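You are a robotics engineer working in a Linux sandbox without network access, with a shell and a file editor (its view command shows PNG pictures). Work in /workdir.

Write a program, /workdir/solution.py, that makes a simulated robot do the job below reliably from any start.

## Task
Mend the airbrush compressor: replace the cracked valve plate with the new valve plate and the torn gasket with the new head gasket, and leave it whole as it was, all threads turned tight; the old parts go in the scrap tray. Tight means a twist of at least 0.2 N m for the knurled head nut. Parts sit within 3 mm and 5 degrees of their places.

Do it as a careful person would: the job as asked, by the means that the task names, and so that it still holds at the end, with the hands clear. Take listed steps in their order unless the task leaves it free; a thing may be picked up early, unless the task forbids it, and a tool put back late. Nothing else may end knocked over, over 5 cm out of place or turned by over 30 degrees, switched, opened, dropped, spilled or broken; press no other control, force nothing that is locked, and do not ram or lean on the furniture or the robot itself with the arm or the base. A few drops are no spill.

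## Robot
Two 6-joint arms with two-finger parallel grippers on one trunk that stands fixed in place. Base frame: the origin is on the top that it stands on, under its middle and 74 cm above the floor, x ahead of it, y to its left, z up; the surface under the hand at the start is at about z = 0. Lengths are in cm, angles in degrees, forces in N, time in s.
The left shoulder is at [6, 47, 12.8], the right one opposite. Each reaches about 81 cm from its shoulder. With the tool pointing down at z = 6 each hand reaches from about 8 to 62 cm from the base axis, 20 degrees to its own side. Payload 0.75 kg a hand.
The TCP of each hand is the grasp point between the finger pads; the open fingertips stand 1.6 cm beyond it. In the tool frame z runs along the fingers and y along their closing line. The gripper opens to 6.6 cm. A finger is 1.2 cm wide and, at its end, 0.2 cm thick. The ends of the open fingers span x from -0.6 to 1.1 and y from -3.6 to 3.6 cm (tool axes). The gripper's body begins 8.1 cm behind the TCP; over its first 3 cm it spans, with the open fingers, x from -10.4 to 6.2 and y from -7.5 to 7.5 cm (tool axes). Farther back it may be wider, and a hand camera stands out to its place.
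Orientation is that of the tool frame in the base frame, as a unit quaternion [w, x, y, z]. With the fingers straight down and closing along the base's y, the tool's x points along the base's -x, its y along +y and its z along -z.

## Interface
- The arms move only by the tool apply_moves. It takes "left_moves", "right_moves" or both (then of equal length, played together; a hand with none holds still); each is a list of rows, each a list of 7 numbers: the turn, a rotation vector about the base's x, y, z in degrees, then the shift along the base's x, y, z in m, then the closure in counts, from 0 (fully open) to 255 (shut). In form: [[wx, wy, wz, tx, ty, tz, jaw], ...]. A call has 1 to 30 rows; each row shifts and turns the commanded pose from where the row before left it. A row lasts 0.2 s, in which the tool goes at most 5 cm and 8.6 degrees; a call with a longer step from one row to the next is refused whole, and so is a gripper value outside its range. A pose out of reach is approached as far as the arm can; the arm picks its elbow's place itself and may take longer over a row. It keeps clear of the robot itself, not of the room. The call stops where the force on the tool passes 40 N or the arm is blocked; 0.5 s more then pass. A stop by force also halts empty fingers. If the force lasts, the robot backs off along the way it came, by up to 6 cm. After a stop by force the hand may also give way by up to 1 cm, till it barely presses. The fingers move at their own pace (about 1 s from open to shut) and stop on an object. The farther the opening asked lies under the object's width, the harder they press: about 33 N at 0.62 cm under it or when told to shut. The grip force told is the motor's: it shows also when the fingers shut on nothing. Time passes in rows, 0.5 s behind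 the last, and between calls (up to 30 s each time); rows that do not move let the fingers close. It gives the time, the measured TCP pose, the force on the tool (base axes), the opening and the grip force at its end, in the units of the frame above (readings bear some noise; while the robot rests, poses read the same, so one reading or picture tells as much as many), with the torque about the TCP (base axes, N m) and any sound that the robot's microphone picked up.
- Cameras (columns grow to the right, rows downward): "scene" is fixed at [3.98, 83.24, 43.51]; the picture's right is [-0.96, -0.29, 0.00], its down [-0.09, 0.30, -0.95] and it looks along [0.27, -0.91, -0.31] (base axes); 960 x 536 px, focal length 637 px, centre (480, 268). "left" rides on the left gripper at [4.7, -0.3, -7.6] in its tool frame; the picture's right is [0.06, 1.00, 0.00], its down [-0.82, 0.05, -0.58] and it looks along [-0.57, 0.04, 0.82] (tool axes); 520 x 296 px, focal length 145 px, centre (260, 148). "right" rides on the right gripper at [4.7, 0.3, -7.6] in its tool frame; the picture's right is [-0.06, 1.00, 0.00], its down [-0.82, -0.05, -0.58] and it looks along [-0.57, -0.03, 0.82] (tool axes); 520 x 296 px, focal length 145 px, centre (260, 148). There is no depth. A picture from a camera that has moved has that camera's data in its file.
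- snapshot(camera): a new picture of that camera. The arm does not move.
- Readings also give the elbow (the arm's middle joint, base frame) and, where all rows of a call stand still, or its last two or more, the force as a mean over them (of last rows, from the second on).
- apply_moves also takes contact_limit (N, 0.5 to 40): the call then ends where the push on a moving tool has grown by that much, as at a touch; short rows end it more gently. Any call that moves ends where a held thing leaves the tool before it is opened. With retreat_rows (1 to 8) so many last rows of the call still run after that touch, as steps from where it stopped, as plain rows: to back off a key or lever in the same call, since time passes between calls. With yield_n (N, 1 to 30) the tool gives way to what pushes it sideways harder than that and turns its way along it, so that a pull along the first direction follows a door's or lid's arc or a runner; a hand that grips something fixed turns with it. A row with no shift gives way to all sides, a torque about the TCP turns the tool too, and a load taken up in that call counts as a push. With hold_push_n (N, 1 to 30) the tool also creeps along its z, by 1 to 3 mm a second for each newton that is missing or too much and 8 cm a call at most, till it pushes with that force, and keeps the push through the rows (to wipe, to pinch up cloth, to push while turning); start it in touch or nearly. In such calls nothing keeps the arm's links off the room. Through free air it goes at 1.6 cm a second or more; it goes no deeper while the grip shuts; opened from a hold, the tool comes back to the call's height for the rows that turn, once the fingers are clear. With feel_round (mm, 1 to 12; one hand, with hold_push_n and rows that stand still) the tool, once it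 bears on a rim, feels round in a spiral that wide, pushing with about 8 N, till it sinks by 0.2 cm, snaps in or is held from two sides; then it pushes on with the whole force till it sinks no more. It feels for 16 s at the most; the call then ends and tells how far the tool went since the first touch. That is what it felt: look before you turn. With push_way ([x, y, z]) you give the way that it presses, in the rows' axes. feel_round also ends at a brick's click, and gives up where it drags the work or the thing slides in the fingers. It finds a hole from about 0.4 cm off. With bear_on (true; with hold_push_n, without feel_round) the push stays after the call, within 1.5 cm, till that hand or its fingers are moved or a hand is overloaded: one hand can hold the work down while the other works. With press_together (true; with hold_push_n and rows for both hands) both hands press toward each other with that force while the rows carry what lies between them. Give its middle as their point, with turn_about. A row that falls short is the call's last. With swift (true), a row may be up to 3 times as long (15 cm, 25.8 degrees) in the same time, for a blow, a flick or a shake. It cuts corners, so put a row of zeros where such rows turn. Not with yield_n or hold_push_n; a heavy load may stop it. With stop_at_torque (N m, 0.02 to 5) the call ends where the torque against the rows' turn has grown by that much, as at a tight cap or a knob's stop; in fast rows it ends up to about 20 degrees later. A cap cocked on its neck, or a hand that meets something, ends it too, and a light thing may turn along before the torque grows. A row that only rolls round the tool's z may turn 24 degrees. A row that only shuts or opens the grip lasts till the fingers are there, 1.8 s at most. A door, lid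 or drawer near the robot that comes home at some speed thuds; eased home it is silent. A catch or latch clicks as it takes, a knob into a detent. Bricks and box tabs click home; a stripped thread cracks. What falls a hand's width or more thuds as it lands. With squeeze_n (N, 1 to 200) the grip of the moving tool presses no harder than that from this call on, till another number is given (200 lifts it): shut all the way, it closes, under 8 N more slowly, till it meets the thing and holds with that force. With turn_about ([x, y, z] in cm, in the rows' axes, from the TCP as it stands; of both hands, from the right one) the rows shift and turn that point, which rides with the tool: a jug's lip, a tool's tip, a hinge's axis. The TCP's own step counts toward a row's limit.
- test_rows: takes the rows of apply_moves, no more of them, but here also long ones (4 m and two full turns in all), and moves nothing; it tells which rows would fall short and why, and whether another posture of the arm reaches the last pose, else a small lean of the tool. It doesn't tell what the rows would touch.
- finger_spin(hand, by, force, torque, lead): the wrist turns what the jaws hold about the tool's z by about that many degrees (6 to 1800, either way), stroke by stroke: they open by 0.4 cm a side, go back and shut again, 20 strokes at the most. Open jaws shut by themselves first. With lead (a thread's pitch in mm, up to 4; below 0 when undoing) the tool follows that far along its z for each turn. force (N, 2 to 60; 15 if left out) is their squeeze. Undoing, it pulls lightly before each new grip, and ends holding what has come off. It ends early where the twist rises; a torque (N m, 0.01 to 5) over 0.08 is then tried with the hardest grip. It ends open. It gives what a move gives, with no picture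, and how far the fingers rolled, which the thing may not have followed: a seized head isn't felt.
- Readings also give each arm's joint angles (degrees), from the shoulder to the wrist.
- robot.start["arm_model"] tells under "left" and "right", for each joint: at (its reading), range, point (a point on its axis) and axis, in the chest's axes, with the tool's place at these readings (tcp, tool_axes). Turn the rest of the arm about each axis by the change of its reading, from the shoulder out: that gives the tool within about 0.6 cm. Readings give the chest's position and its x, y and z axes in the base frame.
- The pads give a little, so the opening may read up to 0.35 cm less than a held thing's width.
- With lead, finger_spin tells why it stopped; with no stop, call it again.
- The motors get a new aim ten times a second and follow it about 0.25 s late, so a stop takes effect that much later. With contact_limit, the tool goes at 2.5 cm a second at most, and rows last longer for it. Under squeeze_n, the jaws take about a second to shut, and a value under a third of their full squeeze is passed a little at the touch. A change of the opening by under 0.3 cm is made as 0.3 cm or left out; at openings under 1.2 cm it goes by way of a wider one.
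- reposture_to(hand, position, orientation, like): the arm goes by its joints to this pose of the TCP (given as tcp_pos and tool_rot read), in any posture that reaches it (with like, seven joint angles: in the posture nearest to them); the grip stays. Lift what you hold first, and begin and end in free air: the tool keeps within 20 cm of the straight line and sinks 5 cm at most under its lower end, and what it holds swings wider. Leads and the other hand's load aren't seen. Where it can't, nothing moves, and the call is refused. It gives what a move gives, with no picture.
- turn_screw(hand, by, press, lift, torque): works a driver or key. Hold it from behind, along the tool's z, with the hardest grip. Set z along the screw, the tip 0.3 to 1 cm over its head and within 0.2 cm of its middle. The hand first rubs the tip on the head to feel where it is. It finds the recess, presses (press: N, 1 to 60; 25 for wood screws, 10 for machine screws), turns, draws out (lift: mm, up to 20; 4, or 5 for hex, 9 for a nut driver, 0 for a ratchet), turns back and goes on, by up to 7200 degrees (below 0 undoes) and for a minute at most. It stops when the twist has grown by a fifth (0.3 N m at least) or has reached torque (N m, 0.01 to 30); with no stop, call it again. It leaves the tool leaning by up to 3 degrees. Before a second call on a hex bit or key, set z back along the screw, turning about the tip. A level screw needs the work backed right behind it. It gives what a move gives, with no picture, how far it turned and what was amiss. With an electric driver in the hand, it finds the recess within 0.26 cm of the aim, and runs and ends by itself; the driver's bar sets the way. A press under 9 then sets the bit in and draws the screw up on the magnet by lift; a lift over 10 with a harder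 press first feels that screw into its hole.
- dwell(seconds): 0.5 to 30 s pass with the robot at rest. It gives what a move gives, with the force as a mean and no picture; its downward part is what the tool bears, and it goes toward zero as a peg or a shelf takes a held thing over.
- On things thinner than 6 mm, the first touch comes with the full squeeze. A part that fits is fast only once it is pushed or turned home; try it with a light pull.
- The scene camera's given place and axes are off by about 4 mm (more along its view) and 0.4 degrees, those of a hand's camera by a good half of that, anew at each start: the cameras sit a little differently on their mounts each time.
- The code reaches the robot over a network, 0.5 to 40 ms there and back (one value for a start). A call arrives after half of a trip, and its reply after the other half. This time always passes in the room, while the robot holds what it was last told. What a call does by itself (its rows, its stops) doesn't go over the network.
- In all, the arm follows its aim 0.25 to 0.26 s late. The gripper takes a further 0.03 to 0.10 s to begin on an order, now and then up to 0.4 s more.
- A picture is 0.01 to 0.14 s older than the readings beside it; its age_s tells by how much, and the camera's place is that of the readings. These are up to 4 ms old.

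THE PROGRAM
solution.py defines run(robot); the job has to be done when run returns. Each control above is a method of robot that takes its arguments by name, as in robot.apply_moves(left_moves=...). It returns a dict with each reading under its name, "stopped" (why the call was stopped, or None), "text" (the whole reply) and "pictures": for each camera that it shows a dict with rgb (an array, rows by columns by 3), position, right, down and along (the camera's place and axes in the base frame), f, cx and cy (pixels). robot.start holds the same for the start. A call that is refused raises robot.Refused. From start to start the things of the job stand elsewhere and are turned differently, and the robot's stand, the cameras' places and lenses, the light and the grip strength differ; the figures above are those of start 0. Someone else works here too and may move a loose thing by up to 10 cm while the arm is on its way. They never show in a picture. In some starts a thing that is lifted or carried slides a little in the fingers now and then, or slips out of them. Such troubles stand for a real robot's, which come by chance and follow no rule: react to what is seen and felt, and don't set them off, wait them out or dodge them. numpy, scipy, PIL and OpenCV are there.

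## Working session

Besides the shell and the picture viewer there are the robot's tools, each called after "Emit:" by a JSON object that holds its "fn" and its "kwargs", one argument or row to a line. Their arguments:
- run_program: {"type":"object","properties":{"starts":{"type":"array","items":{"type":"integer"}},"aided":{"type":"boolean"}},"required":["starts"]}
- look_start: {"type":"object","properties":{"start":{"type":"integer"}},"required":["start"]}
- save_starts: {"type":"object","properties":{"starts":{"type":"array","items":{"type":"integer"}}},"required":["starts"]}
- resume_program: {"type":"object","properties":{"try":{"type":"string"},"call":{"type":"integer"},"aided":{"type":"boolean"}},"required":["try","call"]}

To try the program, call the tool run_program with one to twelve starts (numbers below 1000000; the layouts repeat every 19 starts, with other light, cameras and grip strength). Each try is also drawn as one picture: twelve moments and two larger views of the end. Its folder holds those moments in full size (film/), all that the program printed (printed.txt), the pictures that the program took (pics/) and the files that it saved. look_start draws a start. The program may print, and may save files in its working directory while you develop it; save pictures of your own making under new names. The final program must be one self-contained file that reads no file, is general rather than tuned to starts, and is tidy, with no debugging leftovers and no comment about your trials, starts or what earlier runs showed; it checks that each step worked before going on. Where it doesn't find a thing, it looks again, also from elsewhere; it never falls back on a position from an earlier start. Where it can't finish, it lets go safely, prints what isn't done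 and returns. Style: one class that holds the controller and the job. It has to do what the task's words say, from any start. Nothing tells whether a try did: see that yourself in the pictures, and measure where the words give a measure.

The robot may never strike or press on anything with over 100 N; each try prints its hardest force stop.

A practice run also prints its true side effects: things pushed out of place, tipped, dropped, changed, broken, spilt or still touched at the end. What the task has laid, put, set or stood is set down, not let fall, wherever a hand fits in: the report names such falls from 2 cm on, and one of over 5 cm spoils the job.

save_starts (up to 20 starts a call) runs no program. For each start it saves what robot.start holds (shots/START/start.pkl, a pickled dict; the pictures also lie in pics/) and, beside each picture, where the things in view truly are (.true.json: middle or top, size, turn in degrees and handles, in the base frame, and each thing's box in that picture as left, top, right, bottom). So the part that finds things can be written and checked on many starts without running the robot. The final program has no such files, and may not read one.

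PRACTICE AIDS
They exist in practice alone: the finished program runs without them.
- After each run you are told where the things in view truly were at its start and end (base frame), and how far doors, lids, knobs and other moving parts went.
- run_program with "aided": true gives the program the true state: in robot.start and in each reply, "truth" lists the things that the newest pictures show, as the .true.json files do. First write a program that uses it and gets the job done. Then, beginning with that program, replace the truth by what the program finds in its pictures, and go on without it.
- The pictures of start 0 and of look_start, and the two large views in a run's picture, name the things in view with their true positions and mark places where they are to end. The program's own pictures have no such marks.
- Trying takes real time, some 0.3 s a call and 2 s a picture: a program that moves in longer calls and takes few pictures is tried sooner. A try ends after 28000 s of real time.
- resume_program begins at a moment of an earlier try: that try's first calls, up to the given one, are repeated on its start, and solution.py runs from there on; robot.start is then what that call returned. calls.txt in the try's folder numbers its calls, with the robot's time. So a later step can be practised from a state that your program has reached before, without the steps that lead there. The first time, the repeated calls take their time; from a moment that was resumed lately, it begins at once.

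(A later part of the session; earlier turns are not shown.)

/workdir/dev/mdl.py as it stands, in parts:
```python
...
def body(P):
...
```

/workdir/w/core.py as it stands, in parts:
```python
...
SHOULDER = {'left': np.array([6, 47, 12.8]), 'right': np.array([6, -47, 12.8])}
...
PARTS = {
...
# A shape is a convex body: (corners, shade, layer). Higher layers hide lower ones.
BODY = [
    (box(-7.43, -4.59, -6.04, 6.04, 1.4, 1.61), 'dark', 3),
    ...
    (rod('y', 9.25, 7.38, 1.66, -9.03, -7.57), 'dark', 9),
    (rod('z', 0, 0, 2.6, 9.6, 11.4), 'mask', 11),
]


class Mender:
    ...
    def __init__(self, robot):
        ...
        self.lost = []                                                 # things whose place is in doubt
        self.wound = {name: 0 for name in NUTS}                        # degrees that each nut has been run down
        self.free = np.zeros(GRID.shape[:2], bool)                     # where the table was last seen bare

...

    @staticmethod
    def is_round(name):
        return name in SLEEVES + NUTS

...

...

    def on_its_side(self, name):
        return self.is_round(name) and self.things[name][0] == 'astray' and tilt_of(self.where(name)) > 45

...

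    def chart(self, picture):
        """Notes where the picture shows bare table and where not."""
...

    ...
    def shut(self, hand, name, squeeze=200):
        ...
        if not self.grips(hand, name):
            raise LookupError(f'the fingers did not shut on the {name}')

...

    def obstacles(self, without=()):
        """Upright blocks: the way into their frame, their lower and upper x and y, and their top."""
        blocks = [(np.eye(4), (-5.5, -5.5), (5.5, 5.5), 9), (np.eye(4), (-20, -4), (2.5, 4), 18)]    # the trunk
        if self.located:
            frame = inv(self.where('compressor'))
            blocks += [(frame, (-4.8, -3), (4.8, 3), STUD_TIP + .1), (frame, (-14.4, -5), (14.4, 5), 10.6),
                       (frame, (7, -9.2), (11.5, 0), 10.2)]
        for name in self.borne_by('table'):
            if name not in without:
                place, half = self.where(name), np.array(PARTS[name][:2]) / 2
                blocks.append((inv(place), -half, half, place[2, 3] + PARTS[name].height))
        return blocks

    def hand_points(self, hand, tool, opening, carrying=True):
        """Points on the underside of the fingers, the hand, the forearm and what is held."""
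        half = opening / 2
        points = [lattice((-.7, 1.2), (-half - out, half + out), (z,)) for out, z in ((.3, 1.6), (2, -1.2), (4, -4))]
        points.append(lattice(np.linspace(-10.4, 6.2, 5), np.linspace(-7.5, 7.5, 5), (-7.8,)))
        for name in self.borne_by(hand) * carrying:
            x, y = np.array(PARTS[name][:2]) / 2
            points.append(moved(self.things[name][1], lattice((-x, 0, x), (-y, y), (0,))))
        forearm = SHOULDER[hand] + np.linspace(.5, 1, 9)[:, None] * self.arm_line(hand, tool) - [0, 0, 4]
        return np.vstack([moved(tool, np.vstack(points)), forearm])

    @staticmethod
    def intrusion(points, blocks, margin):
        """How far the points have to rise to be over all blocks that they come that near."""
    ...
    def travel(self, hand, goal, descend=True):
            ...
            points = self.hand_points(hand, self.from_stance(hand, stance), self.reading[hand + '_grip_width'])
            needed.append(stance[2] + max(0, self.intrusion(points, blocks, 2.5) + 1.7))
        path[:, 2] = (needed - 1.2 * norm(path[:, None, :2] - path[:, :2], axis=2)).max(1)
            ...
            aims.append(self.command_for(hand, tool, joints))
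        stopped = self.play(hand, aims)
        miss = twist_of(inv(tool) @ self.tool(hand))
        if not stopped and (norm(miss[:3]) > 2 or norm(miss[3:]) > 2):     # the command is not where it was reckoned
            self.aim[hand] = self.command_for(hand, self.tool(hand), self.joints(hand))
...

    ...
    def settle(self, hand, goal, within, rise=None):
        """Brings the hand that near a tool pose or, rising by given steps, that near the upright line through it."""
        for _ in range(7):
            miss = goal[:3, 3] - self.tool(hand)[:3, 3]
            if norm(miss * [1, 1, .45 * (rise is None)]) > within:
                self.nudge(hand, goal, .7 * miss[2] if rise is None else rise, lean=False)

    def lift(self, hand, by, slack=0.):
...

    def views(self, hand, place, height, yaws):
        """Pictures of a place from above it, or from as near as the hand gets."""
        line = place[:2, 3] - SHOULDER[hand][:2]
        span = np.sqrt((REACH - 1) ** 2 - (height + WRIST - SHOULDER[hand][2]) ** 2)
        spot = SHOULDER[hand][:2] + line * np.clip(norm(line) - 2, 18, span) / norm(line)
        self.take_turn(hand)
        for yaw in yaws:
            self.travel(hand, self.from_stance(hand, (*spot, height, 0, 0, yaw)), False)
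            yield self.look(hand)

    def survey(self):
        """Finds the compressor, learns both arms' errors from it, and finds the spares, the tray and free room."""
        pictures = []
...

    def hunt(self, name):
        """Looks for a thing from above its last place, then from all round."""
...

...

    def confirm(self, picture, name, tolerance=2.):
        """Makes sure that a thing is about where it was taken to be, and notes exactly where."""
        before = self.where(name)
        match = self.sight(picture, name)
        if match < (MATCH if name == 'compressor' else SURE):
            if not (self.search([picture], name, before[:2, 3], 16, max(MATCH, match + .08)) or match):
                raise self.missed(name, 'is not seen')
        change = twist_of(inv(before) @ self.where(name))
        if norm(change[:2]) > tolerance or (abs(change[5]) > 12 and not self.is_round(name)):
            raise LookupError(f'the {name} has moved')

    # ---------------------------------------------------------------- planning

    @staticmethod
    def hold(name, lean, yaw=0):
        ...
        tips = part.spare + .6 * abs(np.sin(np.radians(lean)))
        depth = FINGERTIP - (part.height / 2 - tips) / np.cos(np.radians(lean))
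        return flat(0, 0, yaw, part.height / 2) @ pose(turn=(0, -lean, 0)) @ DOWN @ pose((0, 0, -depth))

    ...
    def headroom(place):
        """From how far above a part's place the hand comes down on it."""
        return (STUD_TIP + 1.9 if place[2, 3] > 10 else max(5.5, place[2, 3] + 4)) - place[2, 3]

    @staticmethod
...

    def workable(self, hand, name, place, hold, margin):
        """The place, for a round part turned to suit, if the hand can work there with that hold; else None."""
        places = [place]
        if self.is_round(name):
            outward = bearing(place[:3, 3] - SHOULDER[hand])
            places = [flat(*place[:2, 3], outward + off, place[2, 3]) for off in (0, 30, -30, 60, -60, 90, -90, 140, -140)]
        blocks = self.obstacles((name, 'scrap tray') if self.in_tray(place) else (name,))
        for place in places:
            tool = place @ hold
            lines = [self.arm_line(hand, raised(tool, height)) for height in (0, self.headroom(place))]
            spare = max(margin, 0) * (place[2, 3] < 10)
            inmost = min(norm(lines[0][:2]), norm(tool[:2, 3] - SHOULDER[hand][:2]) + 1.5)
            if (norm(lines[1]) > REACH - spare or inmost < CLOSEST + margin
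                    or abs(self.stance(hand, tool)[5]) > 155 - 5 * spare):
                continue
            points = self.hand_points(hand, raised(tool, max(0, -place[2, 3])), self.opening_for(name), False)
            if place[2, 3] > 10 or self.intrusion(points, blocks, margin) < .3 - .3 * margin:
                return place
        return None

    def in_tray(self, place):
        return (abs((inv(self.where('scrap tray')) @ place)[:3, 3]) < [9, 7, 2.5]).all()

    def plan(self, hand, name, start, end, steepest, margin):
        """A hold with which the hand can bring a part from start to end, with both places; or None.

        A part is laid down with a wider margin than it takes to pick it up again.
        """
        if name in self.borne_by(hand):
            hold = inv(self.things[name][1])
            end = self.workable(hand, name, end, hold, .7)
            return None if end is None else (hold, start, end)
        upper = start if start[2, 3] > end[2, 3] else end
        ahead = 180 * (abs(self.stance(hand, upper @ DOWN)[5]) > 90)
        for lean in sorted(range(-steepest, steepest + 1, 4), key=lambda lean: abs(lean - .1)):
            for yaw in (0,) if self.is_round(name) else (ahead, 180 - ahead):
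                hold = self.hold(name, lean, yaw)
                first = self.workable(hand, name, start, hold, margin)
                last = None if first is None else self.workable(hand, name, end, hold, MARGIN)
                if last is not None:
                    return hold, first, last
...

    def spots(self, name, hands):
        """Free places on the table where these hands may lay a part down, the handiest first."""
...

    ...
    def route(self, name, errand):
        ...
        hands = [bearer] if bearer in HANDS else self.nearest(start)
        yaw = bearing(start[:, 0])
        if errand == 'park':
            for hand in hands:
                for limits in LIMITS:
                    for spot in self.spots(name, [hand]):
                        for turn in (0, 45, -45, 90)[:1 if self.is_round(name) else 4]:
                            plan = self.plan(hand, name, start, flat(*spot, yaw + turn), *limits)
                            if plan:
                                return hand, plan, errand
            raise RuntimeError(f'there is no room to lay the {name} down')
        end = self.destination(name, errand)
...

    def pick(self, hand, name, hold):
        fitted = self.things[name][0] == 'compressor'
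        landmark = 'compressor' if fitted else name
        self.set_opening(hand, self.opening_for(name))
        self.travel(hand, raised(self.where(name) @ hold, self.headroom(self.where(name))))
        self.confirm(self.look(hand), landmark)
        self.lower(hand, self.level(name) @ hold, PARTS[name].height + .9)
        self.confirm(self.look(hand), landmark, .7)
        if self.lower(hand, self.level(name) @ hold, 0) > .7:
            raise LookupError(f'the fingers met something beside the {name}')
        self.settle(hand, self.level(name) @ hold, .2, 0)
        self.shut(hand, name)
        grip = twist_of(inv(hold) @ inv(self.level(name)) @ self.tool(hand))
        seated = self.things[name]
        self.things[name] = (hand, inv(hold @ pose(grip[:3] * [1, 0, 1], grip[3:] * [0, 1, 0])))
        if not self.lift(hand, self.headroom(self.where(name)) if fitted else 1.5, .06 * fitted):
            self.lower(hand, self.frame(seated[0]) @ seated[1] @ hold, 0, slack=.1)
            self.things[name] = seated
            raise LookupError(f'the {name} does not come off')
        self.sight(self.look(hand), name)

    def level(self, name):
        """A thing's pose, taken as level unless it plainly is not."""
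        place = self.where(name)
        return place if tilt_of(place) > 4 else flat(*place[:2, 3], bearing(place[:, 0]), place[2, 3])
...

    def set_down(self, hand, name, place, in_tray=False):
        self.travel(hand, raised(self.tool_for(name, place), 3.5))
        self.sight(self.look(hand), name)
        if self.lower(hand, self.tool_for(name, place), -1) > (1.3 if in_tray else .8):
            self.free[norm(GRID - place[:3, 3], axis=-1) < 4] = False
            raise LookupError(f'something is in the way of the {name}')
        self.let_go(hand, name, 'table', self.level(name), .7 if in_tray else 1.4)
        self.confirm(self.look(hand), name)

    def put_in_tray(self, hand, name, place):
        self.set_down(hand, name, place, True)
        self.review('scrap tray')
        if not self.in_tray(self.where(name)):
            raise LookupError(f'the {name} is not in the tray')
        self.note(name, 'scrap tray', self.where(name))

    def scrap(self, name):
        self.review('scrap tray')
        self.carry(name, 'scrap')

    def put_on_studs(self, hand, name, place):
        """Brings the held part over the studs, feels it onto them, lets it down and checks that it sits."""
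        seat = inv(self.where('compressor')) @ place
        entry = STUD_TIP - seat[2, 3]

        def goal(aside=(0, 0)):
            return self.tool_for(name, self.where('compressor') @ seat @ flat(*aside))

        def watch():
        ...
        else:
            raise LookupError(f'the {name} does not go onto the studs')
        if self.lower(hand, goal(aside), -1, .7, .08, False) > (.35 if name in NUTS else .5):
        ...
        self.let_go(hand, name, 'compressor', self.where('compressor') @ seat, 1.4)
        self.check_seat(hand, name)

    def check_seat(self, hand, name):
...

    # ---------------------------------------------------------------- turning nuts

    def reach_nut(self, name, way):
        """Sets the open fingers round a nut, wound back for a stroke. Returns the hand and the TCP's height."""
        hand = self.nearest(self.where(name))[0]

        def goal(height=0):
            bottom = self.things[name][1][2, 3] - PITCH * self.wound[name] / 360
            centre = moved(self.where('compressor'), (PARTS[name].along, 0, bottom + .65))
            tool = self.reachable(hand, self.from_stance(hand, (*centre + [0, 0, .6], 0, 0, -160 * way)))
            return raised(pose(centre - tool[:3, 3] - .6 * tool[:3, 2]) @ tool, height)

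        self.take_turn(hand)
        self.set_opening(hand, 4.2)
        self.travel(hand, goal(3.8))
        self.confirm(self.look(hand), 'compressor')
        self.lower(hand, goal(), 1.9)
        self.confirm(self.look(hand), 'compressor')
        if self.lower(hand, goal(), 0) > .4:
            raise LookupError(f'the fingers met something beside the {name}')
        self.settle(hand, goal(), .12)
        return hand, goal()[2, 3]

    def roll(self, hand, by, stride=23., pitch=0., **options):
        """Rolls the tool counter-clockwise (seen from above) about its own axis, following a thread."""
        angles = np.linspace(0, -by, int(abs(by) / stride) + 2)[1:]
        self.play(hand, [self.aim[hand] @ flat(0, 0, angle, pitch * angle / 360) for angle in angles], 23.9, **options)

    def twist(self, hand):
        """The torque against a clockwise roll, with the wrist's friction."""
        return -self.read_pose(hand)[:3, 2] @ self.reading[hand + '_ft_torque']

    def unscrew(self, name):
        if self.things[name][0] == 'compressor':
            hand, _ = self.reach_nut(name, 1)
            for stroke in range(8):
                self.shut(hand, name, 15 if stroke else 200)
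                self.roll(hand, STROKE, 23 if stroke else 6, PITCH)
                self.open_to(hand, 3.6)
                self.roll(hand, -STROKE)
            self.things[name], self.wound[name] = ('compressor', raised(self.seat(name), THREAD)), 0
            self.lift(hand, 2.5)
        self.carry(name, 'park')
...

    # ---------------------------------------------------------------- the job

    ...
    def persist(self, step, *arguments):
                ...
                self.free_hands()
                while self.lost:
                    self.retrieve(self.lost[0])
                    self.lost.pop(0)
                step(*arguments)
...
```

```bash
cd /workdir/w; cp core.py core_024b.py; python3 - <<'E'
s=open('core.py').read()
def rep(a,b,n=1):
    global s
    assert s.count(a)==n,(s.count(a),a); s=s.replace(a,b)
def between(a,b,new):
    global s
    i=s.index(a); j=s.index(b,i); s=s[:i]+new+s[j:]

rep("""        self.wound = {name: 0 for name in NUTS}                        # degrees that each nut has been run down
""","""        self.snags = []                                                # tool poses on the way to which something was met
        self.clearance = 1.7                                           # kept under the travelling hand
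        self.wound = {name: TURNS for name in NUTS}                    # degrees that each nut is screwed down
""")
rep("""    def on_its_side(self, name):""","""    def corners(self, name):
        x, y = np.array(PARTS[name][:2]) / 2
        return moved(self.where(name), box(-x, x, -y, y, 0, PARTS[name].height))

    def on_its_side(self, name):""")
rep("""BODY = [""","""BODY = [""")
rep("""    (rod('z', 0, 0, 2.6, 9.6, 11.4), 'mask', 11),
]
""","""    (rod('z', 0, 0, 2.6, 9.6, 11.4), 'mask', 11),
]
PALM = lattice(np.linspace(-10.4, 6.2, 7), np.linspace(-7.5, 7.5, 7), (-7.8,))      # the gripper body's underside
""")

# identify
rep("""    def chart(self, picture):""","""    def identify(self, pictures, name, guess):
        \"\"\"Notes how a fallen part lies near a level pose. False if the pictures do not show it there.\"\"\"
        part, before, ahead = PARTS[name], self.things[name], self.where(name)[:3, 0]
        match, place = self.attitude(pictures, name, guess)
        middle = self.middle(name, place)
        self.things[name] = before
        if match < self.proof(name) or any(norm(middle - self.corners(other).mean(0)) < 1.3 for other in self.things
                                           if other != name and PARTS[other].colour == part.colour):
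            return False
        if self.is_round(name):
            lying = abs(tilt_of(place) - 90) < 45
            rest = part.width / 2 if lying else part.height / 2
            z = (middle[2] if middle[2] > rest + .8 else rest) - part.height / 2
            place = self.turned(name, flat(*middle[:2], bearing(place[:, 2]), z), (0, 90 * lying, 0))
        elif place[:3, 0] @ ahead < 0:
            place = place @ flat(0, 0, 180)
        if self.is_seated(name, place):
            self.note(name, 'compressor', self.destination(name, 'fit'))
        else:
            self.note(name, 'table' if tilt_of(place) < 4 and place[2, 3] < .5 else 'astray', place)
        return True

    @staticmethod
    def proof(name):
        \"\"\"The match that tells a part from its look-alikes.\"\"\"
        return MATCH if name in NUTS else .45

    def chart(self, picture):""")

between("    def obstacles(self","    @staticmethod\n    def intrusion",'''    def obstacles(self, without=()):
        """Upright blocks: the way into their frame, their lower and upper x and y, and their top."""
        blocks = [(np.eye(4), (-5.5, -5.5), (5.5, 5.5), 9), (np.eye(4), (-20, -4), (2.5, 4), 18)]    # the trunk
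        if self.located:        # a lost part may lie on the studs' tips
            frame = inv(self.where('compressor'))
            blocks.append((frame, (-4.8, -3), (4.8, 3), STUD_TIP + (3.5 if self.lost else .1)))
            blocks += [(frame, body.min(0)[:2] - .3, body.max(0)[:2] + .3, body[:, 2].max() + .2) for body, *_ in BODY]
        for name in self.borne_by('table') + self.borne_by('astray'):
            if name not in without:
                frame = flat(0, 0, -bearing(self.where(name)[:, 1]))
                corners = moved(frame, self.corners(name))
                blocks.append((frame, corners.min(0)[:2], corners.max(0)[:2], corners[:, 2].max()))
        return blocks

    def hand_points(self, hand, tool, opening, carrying=True):
        """Points on the underside of the fingers, the hand, the forearm and what is held."""
        half = opening / 2
        points = [lattice((-.7, 1.2), (-half - out, half + out), (z,)) for out, z in ((.3, 1.6), (2, -1.2), (4, -4))]
        points += [PALM, lattice((-4, 4), (-4, 4), (-15,))]
        for name in self.borne_by(hand) * carrying:
            x, y = np.array(PARTS[name][:2]) / 2
            points.append(moved(self.things[name][1], lattice((-x, 0, x), (-y, y), (0,))))
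        forearm = SHOULDER[hand] + np.linspace(.5, 1, 9)[:, None] * self.arm_line(hand, tool) - [0, 0, 4]
        return np.vstack([moved(tool, np.vstack(points)), forearm])

''')
rep("self.intrusion(points, blocks, 2.5) + 1.7))","self.intrusion(points, blocks, 2.5) + self.clearance))")
rep("""        stopped = self.play(hand, aims)
        miss =""","""        stopped = self.play(hand, aims)
        self.clearance += 1.5 * bool(stopped)
        miss =""")
rep("""        for _ in range(7):
            miss = goal[:3, 3] - self.tool(hand)[:3, 3]
            if norm(miss * [1, 1, .45 * (rise is None)]) > within:
                self.nudge(hand, goal, .7 * miss[2] if rise is None else rise, lean=False)
""","""        for tolerance in within * np.linspace(1, 2, 8):     # sticking joints may not allow what is asked at first
            miss = goal[:3, 3] - self.tool(hand)[:3, 3]
            if norm(miss * [1, 1, .45 * (rise is None)]) > tolerance:
                self.nudge(hand, goal, .7 * miss[2] if rise is None else rise, lean=False)
""")

between("    def views(self","    def survey(",'''    def views(self, hand, place, height, yaws):
        """Pictures of a place from above it, or from as near as the hand gets."""
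        line = np.minimum(place[:2, 3], (42, np.inf)) - SHOULDER[hand][:2]
        span = np.sqrt((REACH - 1) ** 2 - (height + WRIST - SHOULDER[hand][2]) ** 2)
        spot = SHOULDER[hand][:2] + line * np.clip(norm(line) - 2, 18, span) / norm(line)
        for yaw in yaws:
            self.take_turn(hand)
            self.set_opening(hand, OPEN)
            self.travel(hand, self.from_stance(hand, (*spot, height, 0, 0, yaw)), False)
            yield self.look(hand)

''')
between("    def hunt(self","    def confirm(",'''    def sweep(self, near):
        """Pictures all round from above a place, then from all over the table: three from each station."""
        stations = [flat(x, y) for x in (14, 36) for y in (-52, -18, 18, 52)]
        for station in sorted([near] + stations, key=lambda station: norm((station - near)[:2, 3])):
            yield list(self.views(self.nearest(station)[0], station, 26, (0, 120, -120)))

    def hunt(self, name, near=flat(30, 0)):
        """Looks all over the table for a thing that stands level."""
        if not any(self.search(pictures, name) for pictures in self.sweep(near)):
            raise RuntimeError(f'the {name} is nowhere to be seen')

    def review(self, name):
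        """Finds the tray or the compressor afresh, from high above."""
        last = self.where(name)
        views = self.views(self.nearest(last)[0], last, 28, (0, 90, -90))
        if not any(self.search([picture], name, last[:2, 3], 24) for picture in views):
            self.hunt(name, last)

    def retrieve(self, name):
        """Finds a lost part, however it lies: first on the studs if it was near them, then all over the table."""
        bearer, last = self.things[name][0], self.where(name)
        if norm(last[:2, 3] - self.state[24:26]) < 14 and (last[2, 3] > 10 or bearer == 'compressor'):
            if bearer != 'compressor':
                self.note(name, 'compressor', self.destination(name, 'fit'))
            pictures = []
            for picture in self.views(self.nearest(self.where(name))[0], self.where(name), 25, (0, 70, -70)):
                if self.sits(picture, name):
                    return
                pictures.append(picture)
            seat = self.where(name)
            if any(self.identify(pictures, name, guess) for guess in (raised(seat, STUD_TIP - seat[2, 3]), seat)):
                return
        self.note(name, 'table', flat(*last[:2, 3], bearing(last[:, 0])))
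        tried = []
        for pictures in self.sweep(last):
            suspects = sorted((found for picture in pictures for found in self.suspects(picture, name)),
                              key=lambda found: -found[0])
            for score, guess in suspects[:6]:
                if score > .2 and all(norm((guess - other)[:3, 3]) > 3 for other in tried):
                    tried.append(guess)
                    views = self.views(self.nearest(guess)[0], guess, max(14, guess[2, 3] + 8), (0, 70, -70))
                    if self.identify(list(views), name, guess):
                        return
        raise RuntimeError(f'the {name} is nowhere to be seen')

    def is_seated(self, name, place):
        off = twist_of(inv(self.destination(name, 'fit')) @ place)
        return norm(off[:2]) < .4 and abs(off[2]) < .35 + THREAD * (name in NUTS) and tilt_of(place) < 5

    def sits(self, picture, name):
        """Whether the picture shows a part of the compressor in its place."""
        noted = self.things[name]
        seen = self.sight(picture, 'compressor') and self.sight(picture, name) > self.proof(name)
        place, self.things[name] = self.where(name), noted
        return seen and self.is_seated(name, place)

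''')
between("    def confirm(","    # ---------------------------------------------------------------- planning",'''    def confirm(self, picture, name, tolerance=2.):
        """Makes sure that a thing is about where it was taken to be, and notes exactly where."""
        before = self.where(name)
        match = self.sight(picture, name)
        if match < (MATCH if name == 'compressor' else SURE) and name not in self.borne_by('astray'):
            match = self.search([picture], name, before[:2, 3], 16, max(MATCH, match + .08)) or match
        if not match:
            raise self.missed(name, 'is not seen')
        turn = norm(turn_of(inv(before) @ self.where(name)))
        if norm((self.where(name) - before)[:2, 3]) > tolerance or (turn > 12 and not self.is_round(name)):
            raise LookupError(f'the {name} has moved')

''')
rep("""        depth = FINGERTIP - (part.height / 2 - tips) / np.cos(np.radians(lean))
""","""        beyond = (part.height / 2 - tips) / np.cos(np.radians(lean))        # how far they pass its middle
        depth = FINGERTIP - (max(beyond, .25) if part.length == part.width else beyond)
""")
rep("""        return (STUD_TIP + 1.9 if place[2, 3] > 10 else max(5.5, place[2, 3] + 4)) - place[2, 3]
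""","""        return max(STUD_TIP + 1.9 - place[2, 3], 2.8) if place[2, 3] > 10 else max(5.5 - place[2, 3], 4)
""")
between("    def workable(","    def spots(",'''    def workable(self, hand, name, place, hold, margin):
        """The place, for a round part turned to suit, if the hand can work there with that hold; else None."""
        places = [place]
        if self.is_round(name) and tilt_of(place) < 45:
            outward = bearing(place[:3, 3] - SHOULDER[hand]) - bearing(place[:, 0])
            places = [pose(place[:3, 3], (0, 0, outward + off)) @ pose(-place[:3, 3]) @ place
                      for off in (0, 30, -30, 60, -60, 90, -90, 140, -140, 180)]
        blocks = self.obstacles((name, 'scrap tray') if self.in_tray(place[:3, 3]) else (name,))
        on_studs = place[2, 3] > STUD_TIP - 8 and (abs((inv(self.where('compressor')) @ place)[:2, 3]) < [4.8, 3]).all()
        for place in places:
            tool = place @ hold
            lines = [self.arm_line(hand, raised(tool, height)) for height in (0, self.headroom(place))]
            spare = max(margin, 0) * (place[2, 3] < 10)
            inmost = min(norm(lines[0][:2]), norm(tool[:2, 3] - SHOULDER[hand][:2]) + 1.5)
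            if (norm(lines[1]) > REACH - spare or inmost < CLOSEST + margin
                    or abs(self.stance(hand, tool)[5]) > 155 - 5 * spare or moved(tool, PALM)[:, 2].min() < 2
                    or any(norm(twist_of(inv(snag) @ tool) / np.repeat([2, 15], 3)) < 1 for snag in self.snags)):
                continue
            points = self.hand_points(hand, raised(tool, max(0, -place[2, 3])), self.opening_for(name), False)
            if on_studs or self.intrusion(points, blocks, margin) < .3 - .3 * margin:
                return place
        return None

    def in_tray(self, points):
        return (abs(moved(inv(self.where('scrap tray')), points)) < [9.5, 7.5, 3]).all()

    def plan(self, hand, name, start, end, steepest, margin):
        """A hold with which the hand can bring a part from start to end, with both places; or None.

        A part is laid down with a wider margin than it takes to pick it up again. One that lies on its side is
        taken aslant and put down so nearly upright that it topples onto its face.
        """
        if name in self.borne_by(hand):
            hold = inv(self.things[name][1])
            end = self.workable(hand, name, self.as_laid(name, end, hold), hold, .7)
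            return None if end is None else (hold, start, end)
        if self.on_its_side(name):
            ways = [(self.turned(name, start, (flip, 0, 0)), self.hold(name, lean * sign, 90 - 90 * sign))
                    for lean in (64, 56) for flip in (0, 180) for sign in (1, -1)]
        else:
            upper = start if start[2, 3] > end[2, 3] else end
            ahead = 180 * (abs(self.stance(hand, upper @ DOWN)[5]) > 90)
            ways = [(start, self.hold(name, lean, yaw))
                    for lean in sorted(range(-steepest, steepest + 1, 4), key=lambda lean: abs(lean - .1))
                    for yaw in ((0,) if self.is_round(name) else (ahead, 180 - ahead))]
        for start, hold in ways:
            first = self.workable(hand, name, start, hold, margin)
            last = None if first is None else self.workable(hand, name, self.as_laid(name, end, hold), hold, MARGIN)
            if last is not None:
                return hold, first, last
        return None

    @staticmethod
    def as_laid(name, place, hold):
        """A level place as it is, or tipped on its edge if the hold is too steep to set the part down level."""
        tip = 32 * (tilt_of(hold @ DOWN) > 45)
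        return raised(place @ pose(turn=(0, tip, 0)), PARTS[name].width / 2 * np.sin(np.radians(tip)))

''')
rep("""        yaw = bearing(start[:, 0])
        if errand == 'park':
            for hand in hands:
                for limits in LIMITS:
                    for spot in self.spots(name, [hand]):
                        for turn in (0, 45, -45, 90)[:1 if self.is_round(name) else 4]:
                            plan = self.plan(hand, name, start, flat(*spot, yaw + turn), *limits)
                            if plan:
                                return hand, plan, errand
""","""        yaw = bearing(start[:, 0])
        if errand == 'park' or bearer == 'astray':
            for hand in hands:
                for limits in LIMITS:
                    for spot in self.spots(name, [hand]):
                        for turn in (0, 45, -45, 90)[:1 if self.is_round(name) else 4]:
                            plan = self.plan(hand, name, start, flat(*spot, yaw + turn), *limits)
                            if plan:
                                return hand, plan, 'park'
""")
between("    def pick(self","    def level(",'''    def pick(self, hand, name, hold):
        bearer, high = self.things[name][0], self.where(name)[2, 3] > 10
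        landmark = 'compressor' if bearer == 'compressor' else name
        doubt = .4 * (bearer == 'astray')       # about its height
        self.set_opening(hand, self.opening_for(name))
        self.travel(hand, raised(self.where(name) @ hold, self.headroom(self.where(name))))
        self.confirm(self.look(hand), landmark)
        self.lower(hand, self.level(name) @ hold, PARTS[name].height + .9)
        self.confirm(self.look(hand), landmark, .7)
        if self.lower(hand, self.level(name) @ hold, -doubt) > .7 + doubt:
            self.snags += [self.level(name) @ hold] * (bearer != 'compressor')
            raise self.missed(name, 'is not free for the fingers')
        self.settle(hand, self.level(name) @ hold, .2, 0)
        self.shut(hand, name)
        grip = twist_of(inv(hold) @ inv(self.level(name)) @ self.tool(hand))
        noted = self.things[name]
        self.things[name] = (hand, inv(hold @ pose(grip[:3] * [1, 0, 1], grip[3:] * [0, 1, 0])))
        if not self.lift(hand, self.headroom(self.where(name)) if high else 1.5, .06 * high):
            self.lower(hand, self.frame(bearer) @ noted[1] @ hold, 0, slack=.1)
            self.things[name] = noted
            raise LookupError(f'the {name} does not come off')
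        self.sight(self.look(hand), name)

''')
rep("""            raise LookupError(f'the fingers did not shut on the {name}')""","""            raise self.missed(name, 'is not between the fingers')""")
between("    def set_down(self","    def put_on_studs(",'''    def set_down(self, hand, name, place, in_tray=False):
        self.travel(hand, raised(self.tool_for(name, place), 3.5))
        self.sight(self.look(hand), name)
        if self.lower(hand, self.tool_for(name, place), -1) > (1.3 if in_tray else .8):
            self.free[norm(GRID - place[:3, 3], axis=-1) < 4] = False
            raise LookupError(f'something is in the way of the {name}')
        self.let_go(hand, name, 'table', self.level(name), .7 if in_tray else 1.4)
        if tilt_of(place) > 4:
            raise self.missed(name, 'has been left to topple')
        self.confirm(self.look(hand), name)

    def put_in_tray(self, hand, name, place):
        self.set_down(hand, name, place, True)
        if not self.scrapped(name):
            raise LookupError(f'the {name} is not in the tray')

    def scrapped(self, name):
        """Looks where the tray is now, and whether the part lies in it."""
        self.review('scrap tray')
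        if self.in_tray(self.corners(name)):
            self.note(name, 'scrap tray', self.where(name))
        return self.things[name][0] == 'scrap tray'

    def scrap(self, name):
        if not self.scrapped(name):
            self.carry(name, 'scrap')

''')
rep("""            raise LookupError(f'the {name} does not go onto the studs')""","""            raise self.missed(name, 'does not go onto the studs')""")
between("        self.check_seat(hand, name)\n","    # ---------------------------------------------------------------- turning nuts","""        if not self.sits(self.look(hand), name):
            raise self.missed(name, 'is not seen in its place')

""")
between("    def reach_nut(","    # ---------------------------------------------------------------- the job",'''    def reach_nut(self, name, way):
        """Sets the open fingers round a nut, wound back for a stroke. Returns the hand."""
        hand = self.nearest(self.where(name))[0]

        def goal(height=0):
            middle = self.middle(name, self.where(name))
            tool = self.reachable(hand, self.from_stance(hand, (*middle + [0, 0, .6], 0, 0, -160 * way)))
            return raised(pose(middle - tool[:3, 3] - .6 * tool[:3, 2]) @ tool, height)

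        self.take_turn(hand)
        self.set_opening(hand, 4.2)
        self.travel(hand, goal(3.8))
        self.confirm(self.look(hand), 'compressor')
        self.lower(hand, goal(), 1.9)
        self.confirm(self.look(hand), 'compressor')
        if self.lower(hand, goal(), 0) > .4:
            raise self.missed(name, 'is not free for the fingers')
        self.settle(hand, goal(), .12)
        return hand

    def roll(self, hand, by, stride=23., pitch=0., **options):
        """Rolls the tool counter-clockwise (seen from above) about its own axis, following a thread."""
        angles = np.linspace(0, -by, int(abs(by) / stride) + 2)[1:]
        aims = [self.aim[hand] @ flat(0, 0, angle, pitch * angle / 360) for angle in angles]
        stopped = self.play(hand, aims, 23.9, **options)
        if stopped:
            raise LookupError(f'the {hand} hand did not finish its turn ({stopped})')

    def wind(self, name, by):
        """Notes that a nut has been turned clockwise."""
        self.wound[name] += by
        self.things[name] = ('compressor', raised(self.seat(name), THREAD * np.clip(1 - self.wound[name] / TURNS, 0, 1)))

    def rewind(self, hand, name, by, axis, within):
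        """Opens the fingers, rolls them back and sets them round the nut's axis again."""
        self.open_to(hand, 3.6)
        self.roll(hand, by)
        goal = self.tool(hand)
        goal[:3, 3] = *axis, self.middle(name, self.where(name))[2] + .6
        self.settle(hand, goal, within)

    def twist(self, hand):
        """The torque against a clockwise roll, with the wrist's friction."""
        return -self.read_pose(hand)[:3, 2] @ self.reading[hand + '_ft_torque']

    def unscrew(self, name):
        if self.things[name][0] == 'compressor':
            hand, tight = self.reach_nut(name, 1), True
            axis = self.tool(hand)[:2, 3]
            while self.wound[name] > -STROKE / 2:
                self.shut(hand, name, 200 if tight else 15)
                self.roll(hand, STROKE, 6 if tight else 23, PITCH)
                self.wind(name, -STROKE)
                self.rewind(hand, name, -STROKE, axis, .22)
                tight = False
            self.lift(hand, 2.5)
        self.wound[name] = 0
        self.carry(name, 'park')

    def stroke(self, hand, name, friction):
        """Turns a nut clockwise, by smaller steps the nearer its seat. True once it bears the full twist.

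        The light compressor may turn along with a tight nut, so less twist is asked the longer the strain lasts.
        """
        self.shut(hand, name, 10)
        track, steps, twists, strain = [], [], [0], 0
        while sum(steps) < STROKE:
            near = strain or self.wound[name] > .85 * TURNS
            steps.append(min(1.5 if twists[-1] > .1 else 6 if near else 45, STROKE - sum(steps)))
            self.roll(hand, -steps[-1], 9, PITCH, squeeze_n=200 if near else 10)
            self.wind(name, steps[-1])
            track.append(self.tool(hand)[:2, 3])
            twists.append(self.twist(hand) - friction)
            strain += steps[-1] * (twists[-1] > .16)
            if min(twists[-2:]) > TIGHT - .002 * strain:
                return True
            if strain > 45 or self.reading[hand + '_grip_width'] < PARTS[name].width - .42:
                raise LookupError(f'the {name} is not held well enough')
        self.rewind(hand, name, STROKE, np.average(track, 0, steps), .12)      # the hand has circled round the axis
        return False

    def screw_on(self, name):
        self.carry(name, 'fit')
        hand, idling = self.reach_nut(name, -1), []
        for _ in range(5):
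            self.roll(hand, -1.5)
            idling.append(self.twist(hand))
        if not any(self.stroke(hand, name, max(np.median(idling), .08)) for _ in range(10)):
            raise LookupError(f'the {name} does not get tight')
        self.open_to(hand, 3.6)
        self.lift(hand, 2.5)
        if self.wound[name] < .6 * TURNS:
            self.unscrew(name)
            raise LookupError(f'the {name} jammed before it was down')
        self.wind(name, TURNS)
        self.sight(self.look(hand), 'compressor')
        self.stand_aside(hand)

''')
rep("""                while self.lost:
                    self.retrieve(self.lost[0])
""","""                while self.lost:
                    (self.review if self.lost[0] == 'compressor' else self.retrieve)(self.lost[0])
""")
open('core.py','w').write(s)
E
python3 -c "import core"; awk 'length>125{print FILENAME": "FNR": "length}' core.py; git diff --stat 2>/dev/null; cp core.py /tmp/new.py; cp core_024b.py core.py; python3 plan_test.py > /tmp/plan_old.txt; cp /tmp/new.py core.py; python3 plan_test.py > /tmp/plan_new.txt; diff <(sed 's/ [0-9]*s$//' /tmp/plan_old.txt) <(sed 's/ [0-9]*s$//' /tmp/plan_new.txt) | cut -c1-420 | head -40; grep -c FAIL /tmp/plan_new.txt; awk '{print $NF}' /tmp/plan_new.txt | tr '\n' ' '
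```

```text
core.py: 670: 127
1,14c1,14
< 0 firn:l0(20,17) secn:r12(22,-16) firs:l0(12,17) secs:r4(15,-16) heac:l0(16,26) cylh:l0(6,22) torg:r12 crap:r12 valp:l0 heag:l0 cylh:l0 heac:l0 firs:l0 secs:r4 firn:l0 secn:r8
< 1 firn:r12(14,-20) secn:r8(6,-16) firs:r0(18,-26) secs:r0(10,-26) heac:r12(33,-13) cylh:r0(14,6) torg:r0 crap:r0 valp:l8 heag:l8 cylh:r0 heac:r8 firs:r0 secs:r0 firn:r8 secn:r4
< 2 firn:l0(18,17) secn:r12(14,-16) firs:l0(10,17) secs:r0(6,-16) heac:r0(12,-25) cylh:r12(33,-13) torg:r0 crap:r0 valp:l4 heag:l4 cylh:r8 heac:r0 firs:l0 secs:r0 firn:l0 secn:r8
< 3 firn:l0(12,17) secn:r4(16,-16) firs:l0(12,24) secs:r0(9,-16) heac:l0(26,40) cylh:l0(6,22) torg:r8 crap:r8 valp:l0 heag:l0 cylh:l0 heac:l0 firs:l0 secs:r0 firn:l0 secn:r0
< 4 firn:r12(22,-16) secn:r0(15,-16) firs:r12(15,-24) secs:r0(8,-16) heac:r4(8,-26) cylh:r4(22,-7) torg:r4 crap:r4 valp:l8(14,0) valp:r4 heag:l0(14,0) heag:r4 cylh:r4 heac:r4 firs:r12 secs:r0 firn:r12 secn:r0
< 5 firn:l0(20,17) secn:r12(22,-16) firs:l0(12,17) secs:r4(15,-16) heac:l4(16,26) cylh:l4(6,22) torg:r12 crap:r12 valp:l4 heag:l4 cylh:l4 heac:l4 firs:l0 secs:r4 firn:l0 secn:r8
< 6 firn:l4(14,17) secn:r8(18,-16) firs:l4(6,17) secs:r8(22,-20) heac:r0(9,-16) cylh:r0(10,-26) torg:r0 crap:r0 valp:l12 heag:l12 cylh:r0 heac:r0 firs:l4 secs:r4 firn:l4 secn:r4
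< 7 firn:l16(26,17) secn:l0(18,17) firs:l0(20,24) secs:l12(30,23) heac:l0(9,17) cylh:l0(12,28) torg:l0(14,-8) torg:r0 crap:l0(14,-8) crap:r0 valp:l0 heag:l0 cylh:l0 heac:l0 firs:l0 secs:l8 firn:l8 secn:l0
< 8 firn:l12(20,17) secn:r12(15,-18) firs:l0(12,17) secs:r12(30,-16) heac:l0(15,26) cylh:l0(6,20) torg:r0 crap:r0 valp:l0 heag:l0 cylh:l0 heac:l0 firs:l0 secs:r0 firn:l8 secn:r8
< 9 firn:l12(18,23) secn:l12(12,18) firs:l12(34,17) secs:l0(9,24) heac:l0(18,30) cylh:l0(6,16) torg:l12(15,-4) torg:r0 crap:l12(15,-4) crap:r0 valp:l0 heag:l0 cylh:l0 heac:l0 firs:l8 secs:l0 firn:l8 secn:l4
< 10 firn:l12(18,17) secn:l12(18,24) firs:l0(10,17) secs:l0(10,24) heac:l12(39,23) cylh:l4(14,10) torg:l8(15,-2) torg:r0 crap:l8(15,-2) crap:r0 valp:l0 heag:l0 cylh:l4 heac:l8 firs:l0 secs:l0 firn:l8 secn:l8
< 11 firn:l12(14,17) secn:r4(20,-16) firs:l12(30,16) secs:r4(12,-16) heac:l0(15,26) cylh:l8(6,17) torg:r8 crap:r8 valp:l0 heag:l0 cylh:l4 heac:l0 firs:l4 secs:r4 firn:l8 secn:r4
< 12 firn:l0(20,17) secn:r12(16,-19) firs:l0(12,17) secs:r12(32,-16) heac:r8(8,-16) cylh:r0(15,-28) torg:r0 crap:r0 valp:l4 heag:l4 cylh:r0 heac:r4 firs:l0 secs:r8 firn:l0 secn:r8
< 13 firn:r12(22,-16) secn:r0(20,-22) firs:r12(15,-16) secs:r0(12,-22) heac:r8(16,-30) cylh:r8(8,-16) torg:r8 crap:r8 valp:l0(15,0) valp:r8 heag:l0(15,0) heag:r8 cylh:r8 heac:r8 firs:r12 secs:r0 firn:r12 secn:r0
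---
> 0 firn:l0(20,17) secn:r12(21,-16) firs:l0(12,17) secs:r4(14,-16) heac:l0(16,26) cylh:l0(6,22) torg:r12 crap:r12 valp:l0 heag:l0 cylh:l0 heac:l0 firs:l0 secs:r4 firn:l0 secn:r8
> 1 firn:r12(14,-21) secn:r12(6,-16) firs:r0(18,-26) secs:r0(10,-26) heac:r8(33,-13) cylh:r0(14,6) torg:r0 crap:r0 valp:l8 heag:l8 cylh:r0 heac:r4 firs:r0 secs:r0 firn:r8 secn:r4
> 2 firn:l0(18,17) secn:r12(15,-17) firs:l0(10,17) secs:r0(8,-16) heac:r0(10,-25) cylh:r12(33,-13) torg:r0 crap:r0 valp:l4 heag:l4 cylh:r8 heac:r0 firs:l0 secs:r0 firn:l0 secn:r8
> 3 firn:l0(12,17) secn:r0(16,-16) firs:l0(12,24) secs:r0(9,-16) heac:l0(6,22) cylh:l0(26,40) torg:r8 crap:r8 valp:l0 heag:l0 cylh:l0 heac:l0 firs:l0 secs:r0 firn:l0 secn:r0
> 4 firn:r12(22,-16) secn:r0(15,-16) firs:r12(15,-24) secs:r0(7,-16) heac:r4(8,-26) cylh:r4(22,-7) torg:r4 crap:r4 valp:l8(14,0) valp:r4 heag:l8(14,0) heag:r4 cylh:r4 heac:r4 firs:r12 secs:r0 firn:r12 secn:r0
> 5 firn:l0(20,17) secn:r12(21,-16) firs:l0(12,17) secs:r4(14,-16) heac:l4(16,26) cylh:l4(6,22) torg:r12 crap:r12 valp:l4 heag:l4 cylh:l4 heac:l4 firs:l0 secs:r4 firn:l0 secn:r8
> 6 firn:l4(14,17) secn:r8(18,-16) firs:l4(6,17) secs:r0(10,-16) heac:r0(9,-25) cylh:r0(14,-8) torg:r0 crap:r0 valp:l12 heag:l12 cylh:r0 heac:r0 firs:l4 secs:r0 firn:l4 secn:r0
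> 7 firn:l8(24,17) secn:l0(16,17) firs:l0(27,23) secs:l0(20,23) heac:l0(8,17) cylh:l0(12,28) torg:l0(12,-8) torg:r0 crap:l0(12,-8) crap:r0 valp:l0 heag:l0 cylh:l0 heac:l0 firs:l0 secs:l0 firn:l4 secn:l0
> 8 firn:l8(21,17) secn:r12(15,-18) firs:l0(14,17) secs:r0(8,-16) heac:l0(15,26) cylh:l0(6,17) torg:r0 crap:r0 valp:l0 heag:l0 cylh:l0 heac:l0 firs:l0 secs:r0 firn:l4 secn:r8
> 9 firn:l8(14,17) secn:l4(18,24) firs:l0(6,17) secs:l8(36,17) heac:l0(9,24) cylh:l0(9,11) torg:l12(15,-4) torg:r0 crap:l12(15,-4) crap:r0 valp:l0 heag:l0 cylh:l0 heac:l0 firs:l0 secs:l0 firn:l0 secn:l0
> 10 firn:l8(18,18) secn:l8(21,26) firs:l0(10,17) secs:l0(14,24) heac:l0(6,23) cylh:l16(39,23) torg:l8(15,0) torg:r0 crap:l8(15,0) crap:r0 valp:l0 heag:l0 cylh:l0 heac:l0 firs:l0 secs:l0 firn:l4 secn:l4
> 11 firn:l4(18,20) secn:r0(20,-16) firs:l0(12,17) secs:r4(12,-16) heac:l0(9,24) cylh:l0(18,30) torg:r8 crap:r8 valp:l0 heag:l0 cylh:l0 heac:l0 firs:l0 secs:r4 firn:l4 secn:r0
> 12 firn:l0(20,17) secn:r12(17,-19) firs:l0(12,17) secs:r0(9,-16) heac:r0(12,-26) cylh:r16(34,-14) torg:r0 crap:r0 valp:l4 heag:l4 cylh:r8 heac:r0 firs:l0 secs:r0 firn:l0 secn:r8
> 13 firn:r12(22,-16) secn:r0(20,-22) firs:r12(14,-16) secs:r0(18,-28) heac:r8(9,-24) cylh:r8(6,-13) torg:r8 crap:r8 valp:l0(15,0) valp:r8 heag:l0(15,0) heag:r8 cylh:r8 heac:r8 firs:r12 secs:r0 firn:r12 secn:r0
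16,19c16,19
< 15 firn:l12(14,17) secn:l12(33,18) firs:l8(18,24) secs:l0(10,24) heac:l0(6,18) cylh:l8(15,4) torg:l12(24,-2) torg:r12 crap:l12(24,-2) crap:r12 valp:l0 heag:l0 cylh:l4 heac:l0 firs:l0 secs:l0 firn:l8 secn:l8
< 16 firn:l0(18,16) secn:r12(14,-16) firs:l0(10,17) secs:r0(32,-16) heac:l0(10,26) cylh:l0(34,40) torg:r0 crap:r0 valp:l0 heag:l0 cylh:l0 heac:l0 firs:l0 secs:r0 firn:l0 secn:r8
< 17 firn:l12(24,17) secn:l0(16,17) firs:l0(18,24) secs:l0(9,17) heac:l0(9,26) cylh:l12(12,10) torg:r12 crap:r12 valp:l0 heag:l0 cylh:l0 heac:l0 firs:l0 secs:l0 firn:l8 secn:l0
< 18 firn:l12(20,17) secn:l0(12,17) firs:l8(20,24) secs:l0(12,24) heac:l0(6,22) cylh:l4(16,10) torg:l8(12,-8) torg:r0 crap:l8(12,-8) crap:r0 valp:l0 heag:l0 cylh:l0 heac:l0 firs:l0 secs:l0 firn:l8 secn:l0
---
> 15 firn:l0(14,17) secn:l0(18,23) firs:l8(34,20) secs:l0(12,26) heac:l0(6,20) cylh:l8(39,16) torg:l4(15,0) torg:r4 crap:l4(15,0) crap:r4 valp:l0 heag:l0 cylh:l4 heac:l0 firs:l0 secs:l0 firn:l0 secn:l0
> 16 firn:l0(18,16) secn:r12(13,-16) firs:l0(10,17) secs:r0(31,-16) heac:l0(10,26) cylh:l0(34,40) torg:r0 crap:r0 valp:l0 heag:l0 cylh:l0 heac:l0 firs:l0 secs:r0 firn:l0 secn:r8
> 17 firn:l8(24,17) secn:l0(16,17) firs:l8(32,18) secs:l0(18,24) heac:l0(8,17) cylh:l0(10,28) torg:r12 crap:r12 valp:l0 heag:l0 cylh:l0 heac:l0 firs:l4 secs:l0 firn:l0 secn:l0
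> 18 firn:l8(18,17) secn:l0(20,24) firs:l0(10,17) secs:l0(12,24) heac:l0(6,22) cylh:l4(39,20) torg:l12(15,8) torg:r0 crap:l12(15,8) crap:r0 valp:l0 heag:l0 cylh:l0 heac:l0 firs:l0 secs:l0 firn:l4 secn:l0
0
0s 0s 0s 0s 0s 0s 0s 3s 0s 3s 1s 0s 0s 0s 0s 0s 0s 0s 2s 
```

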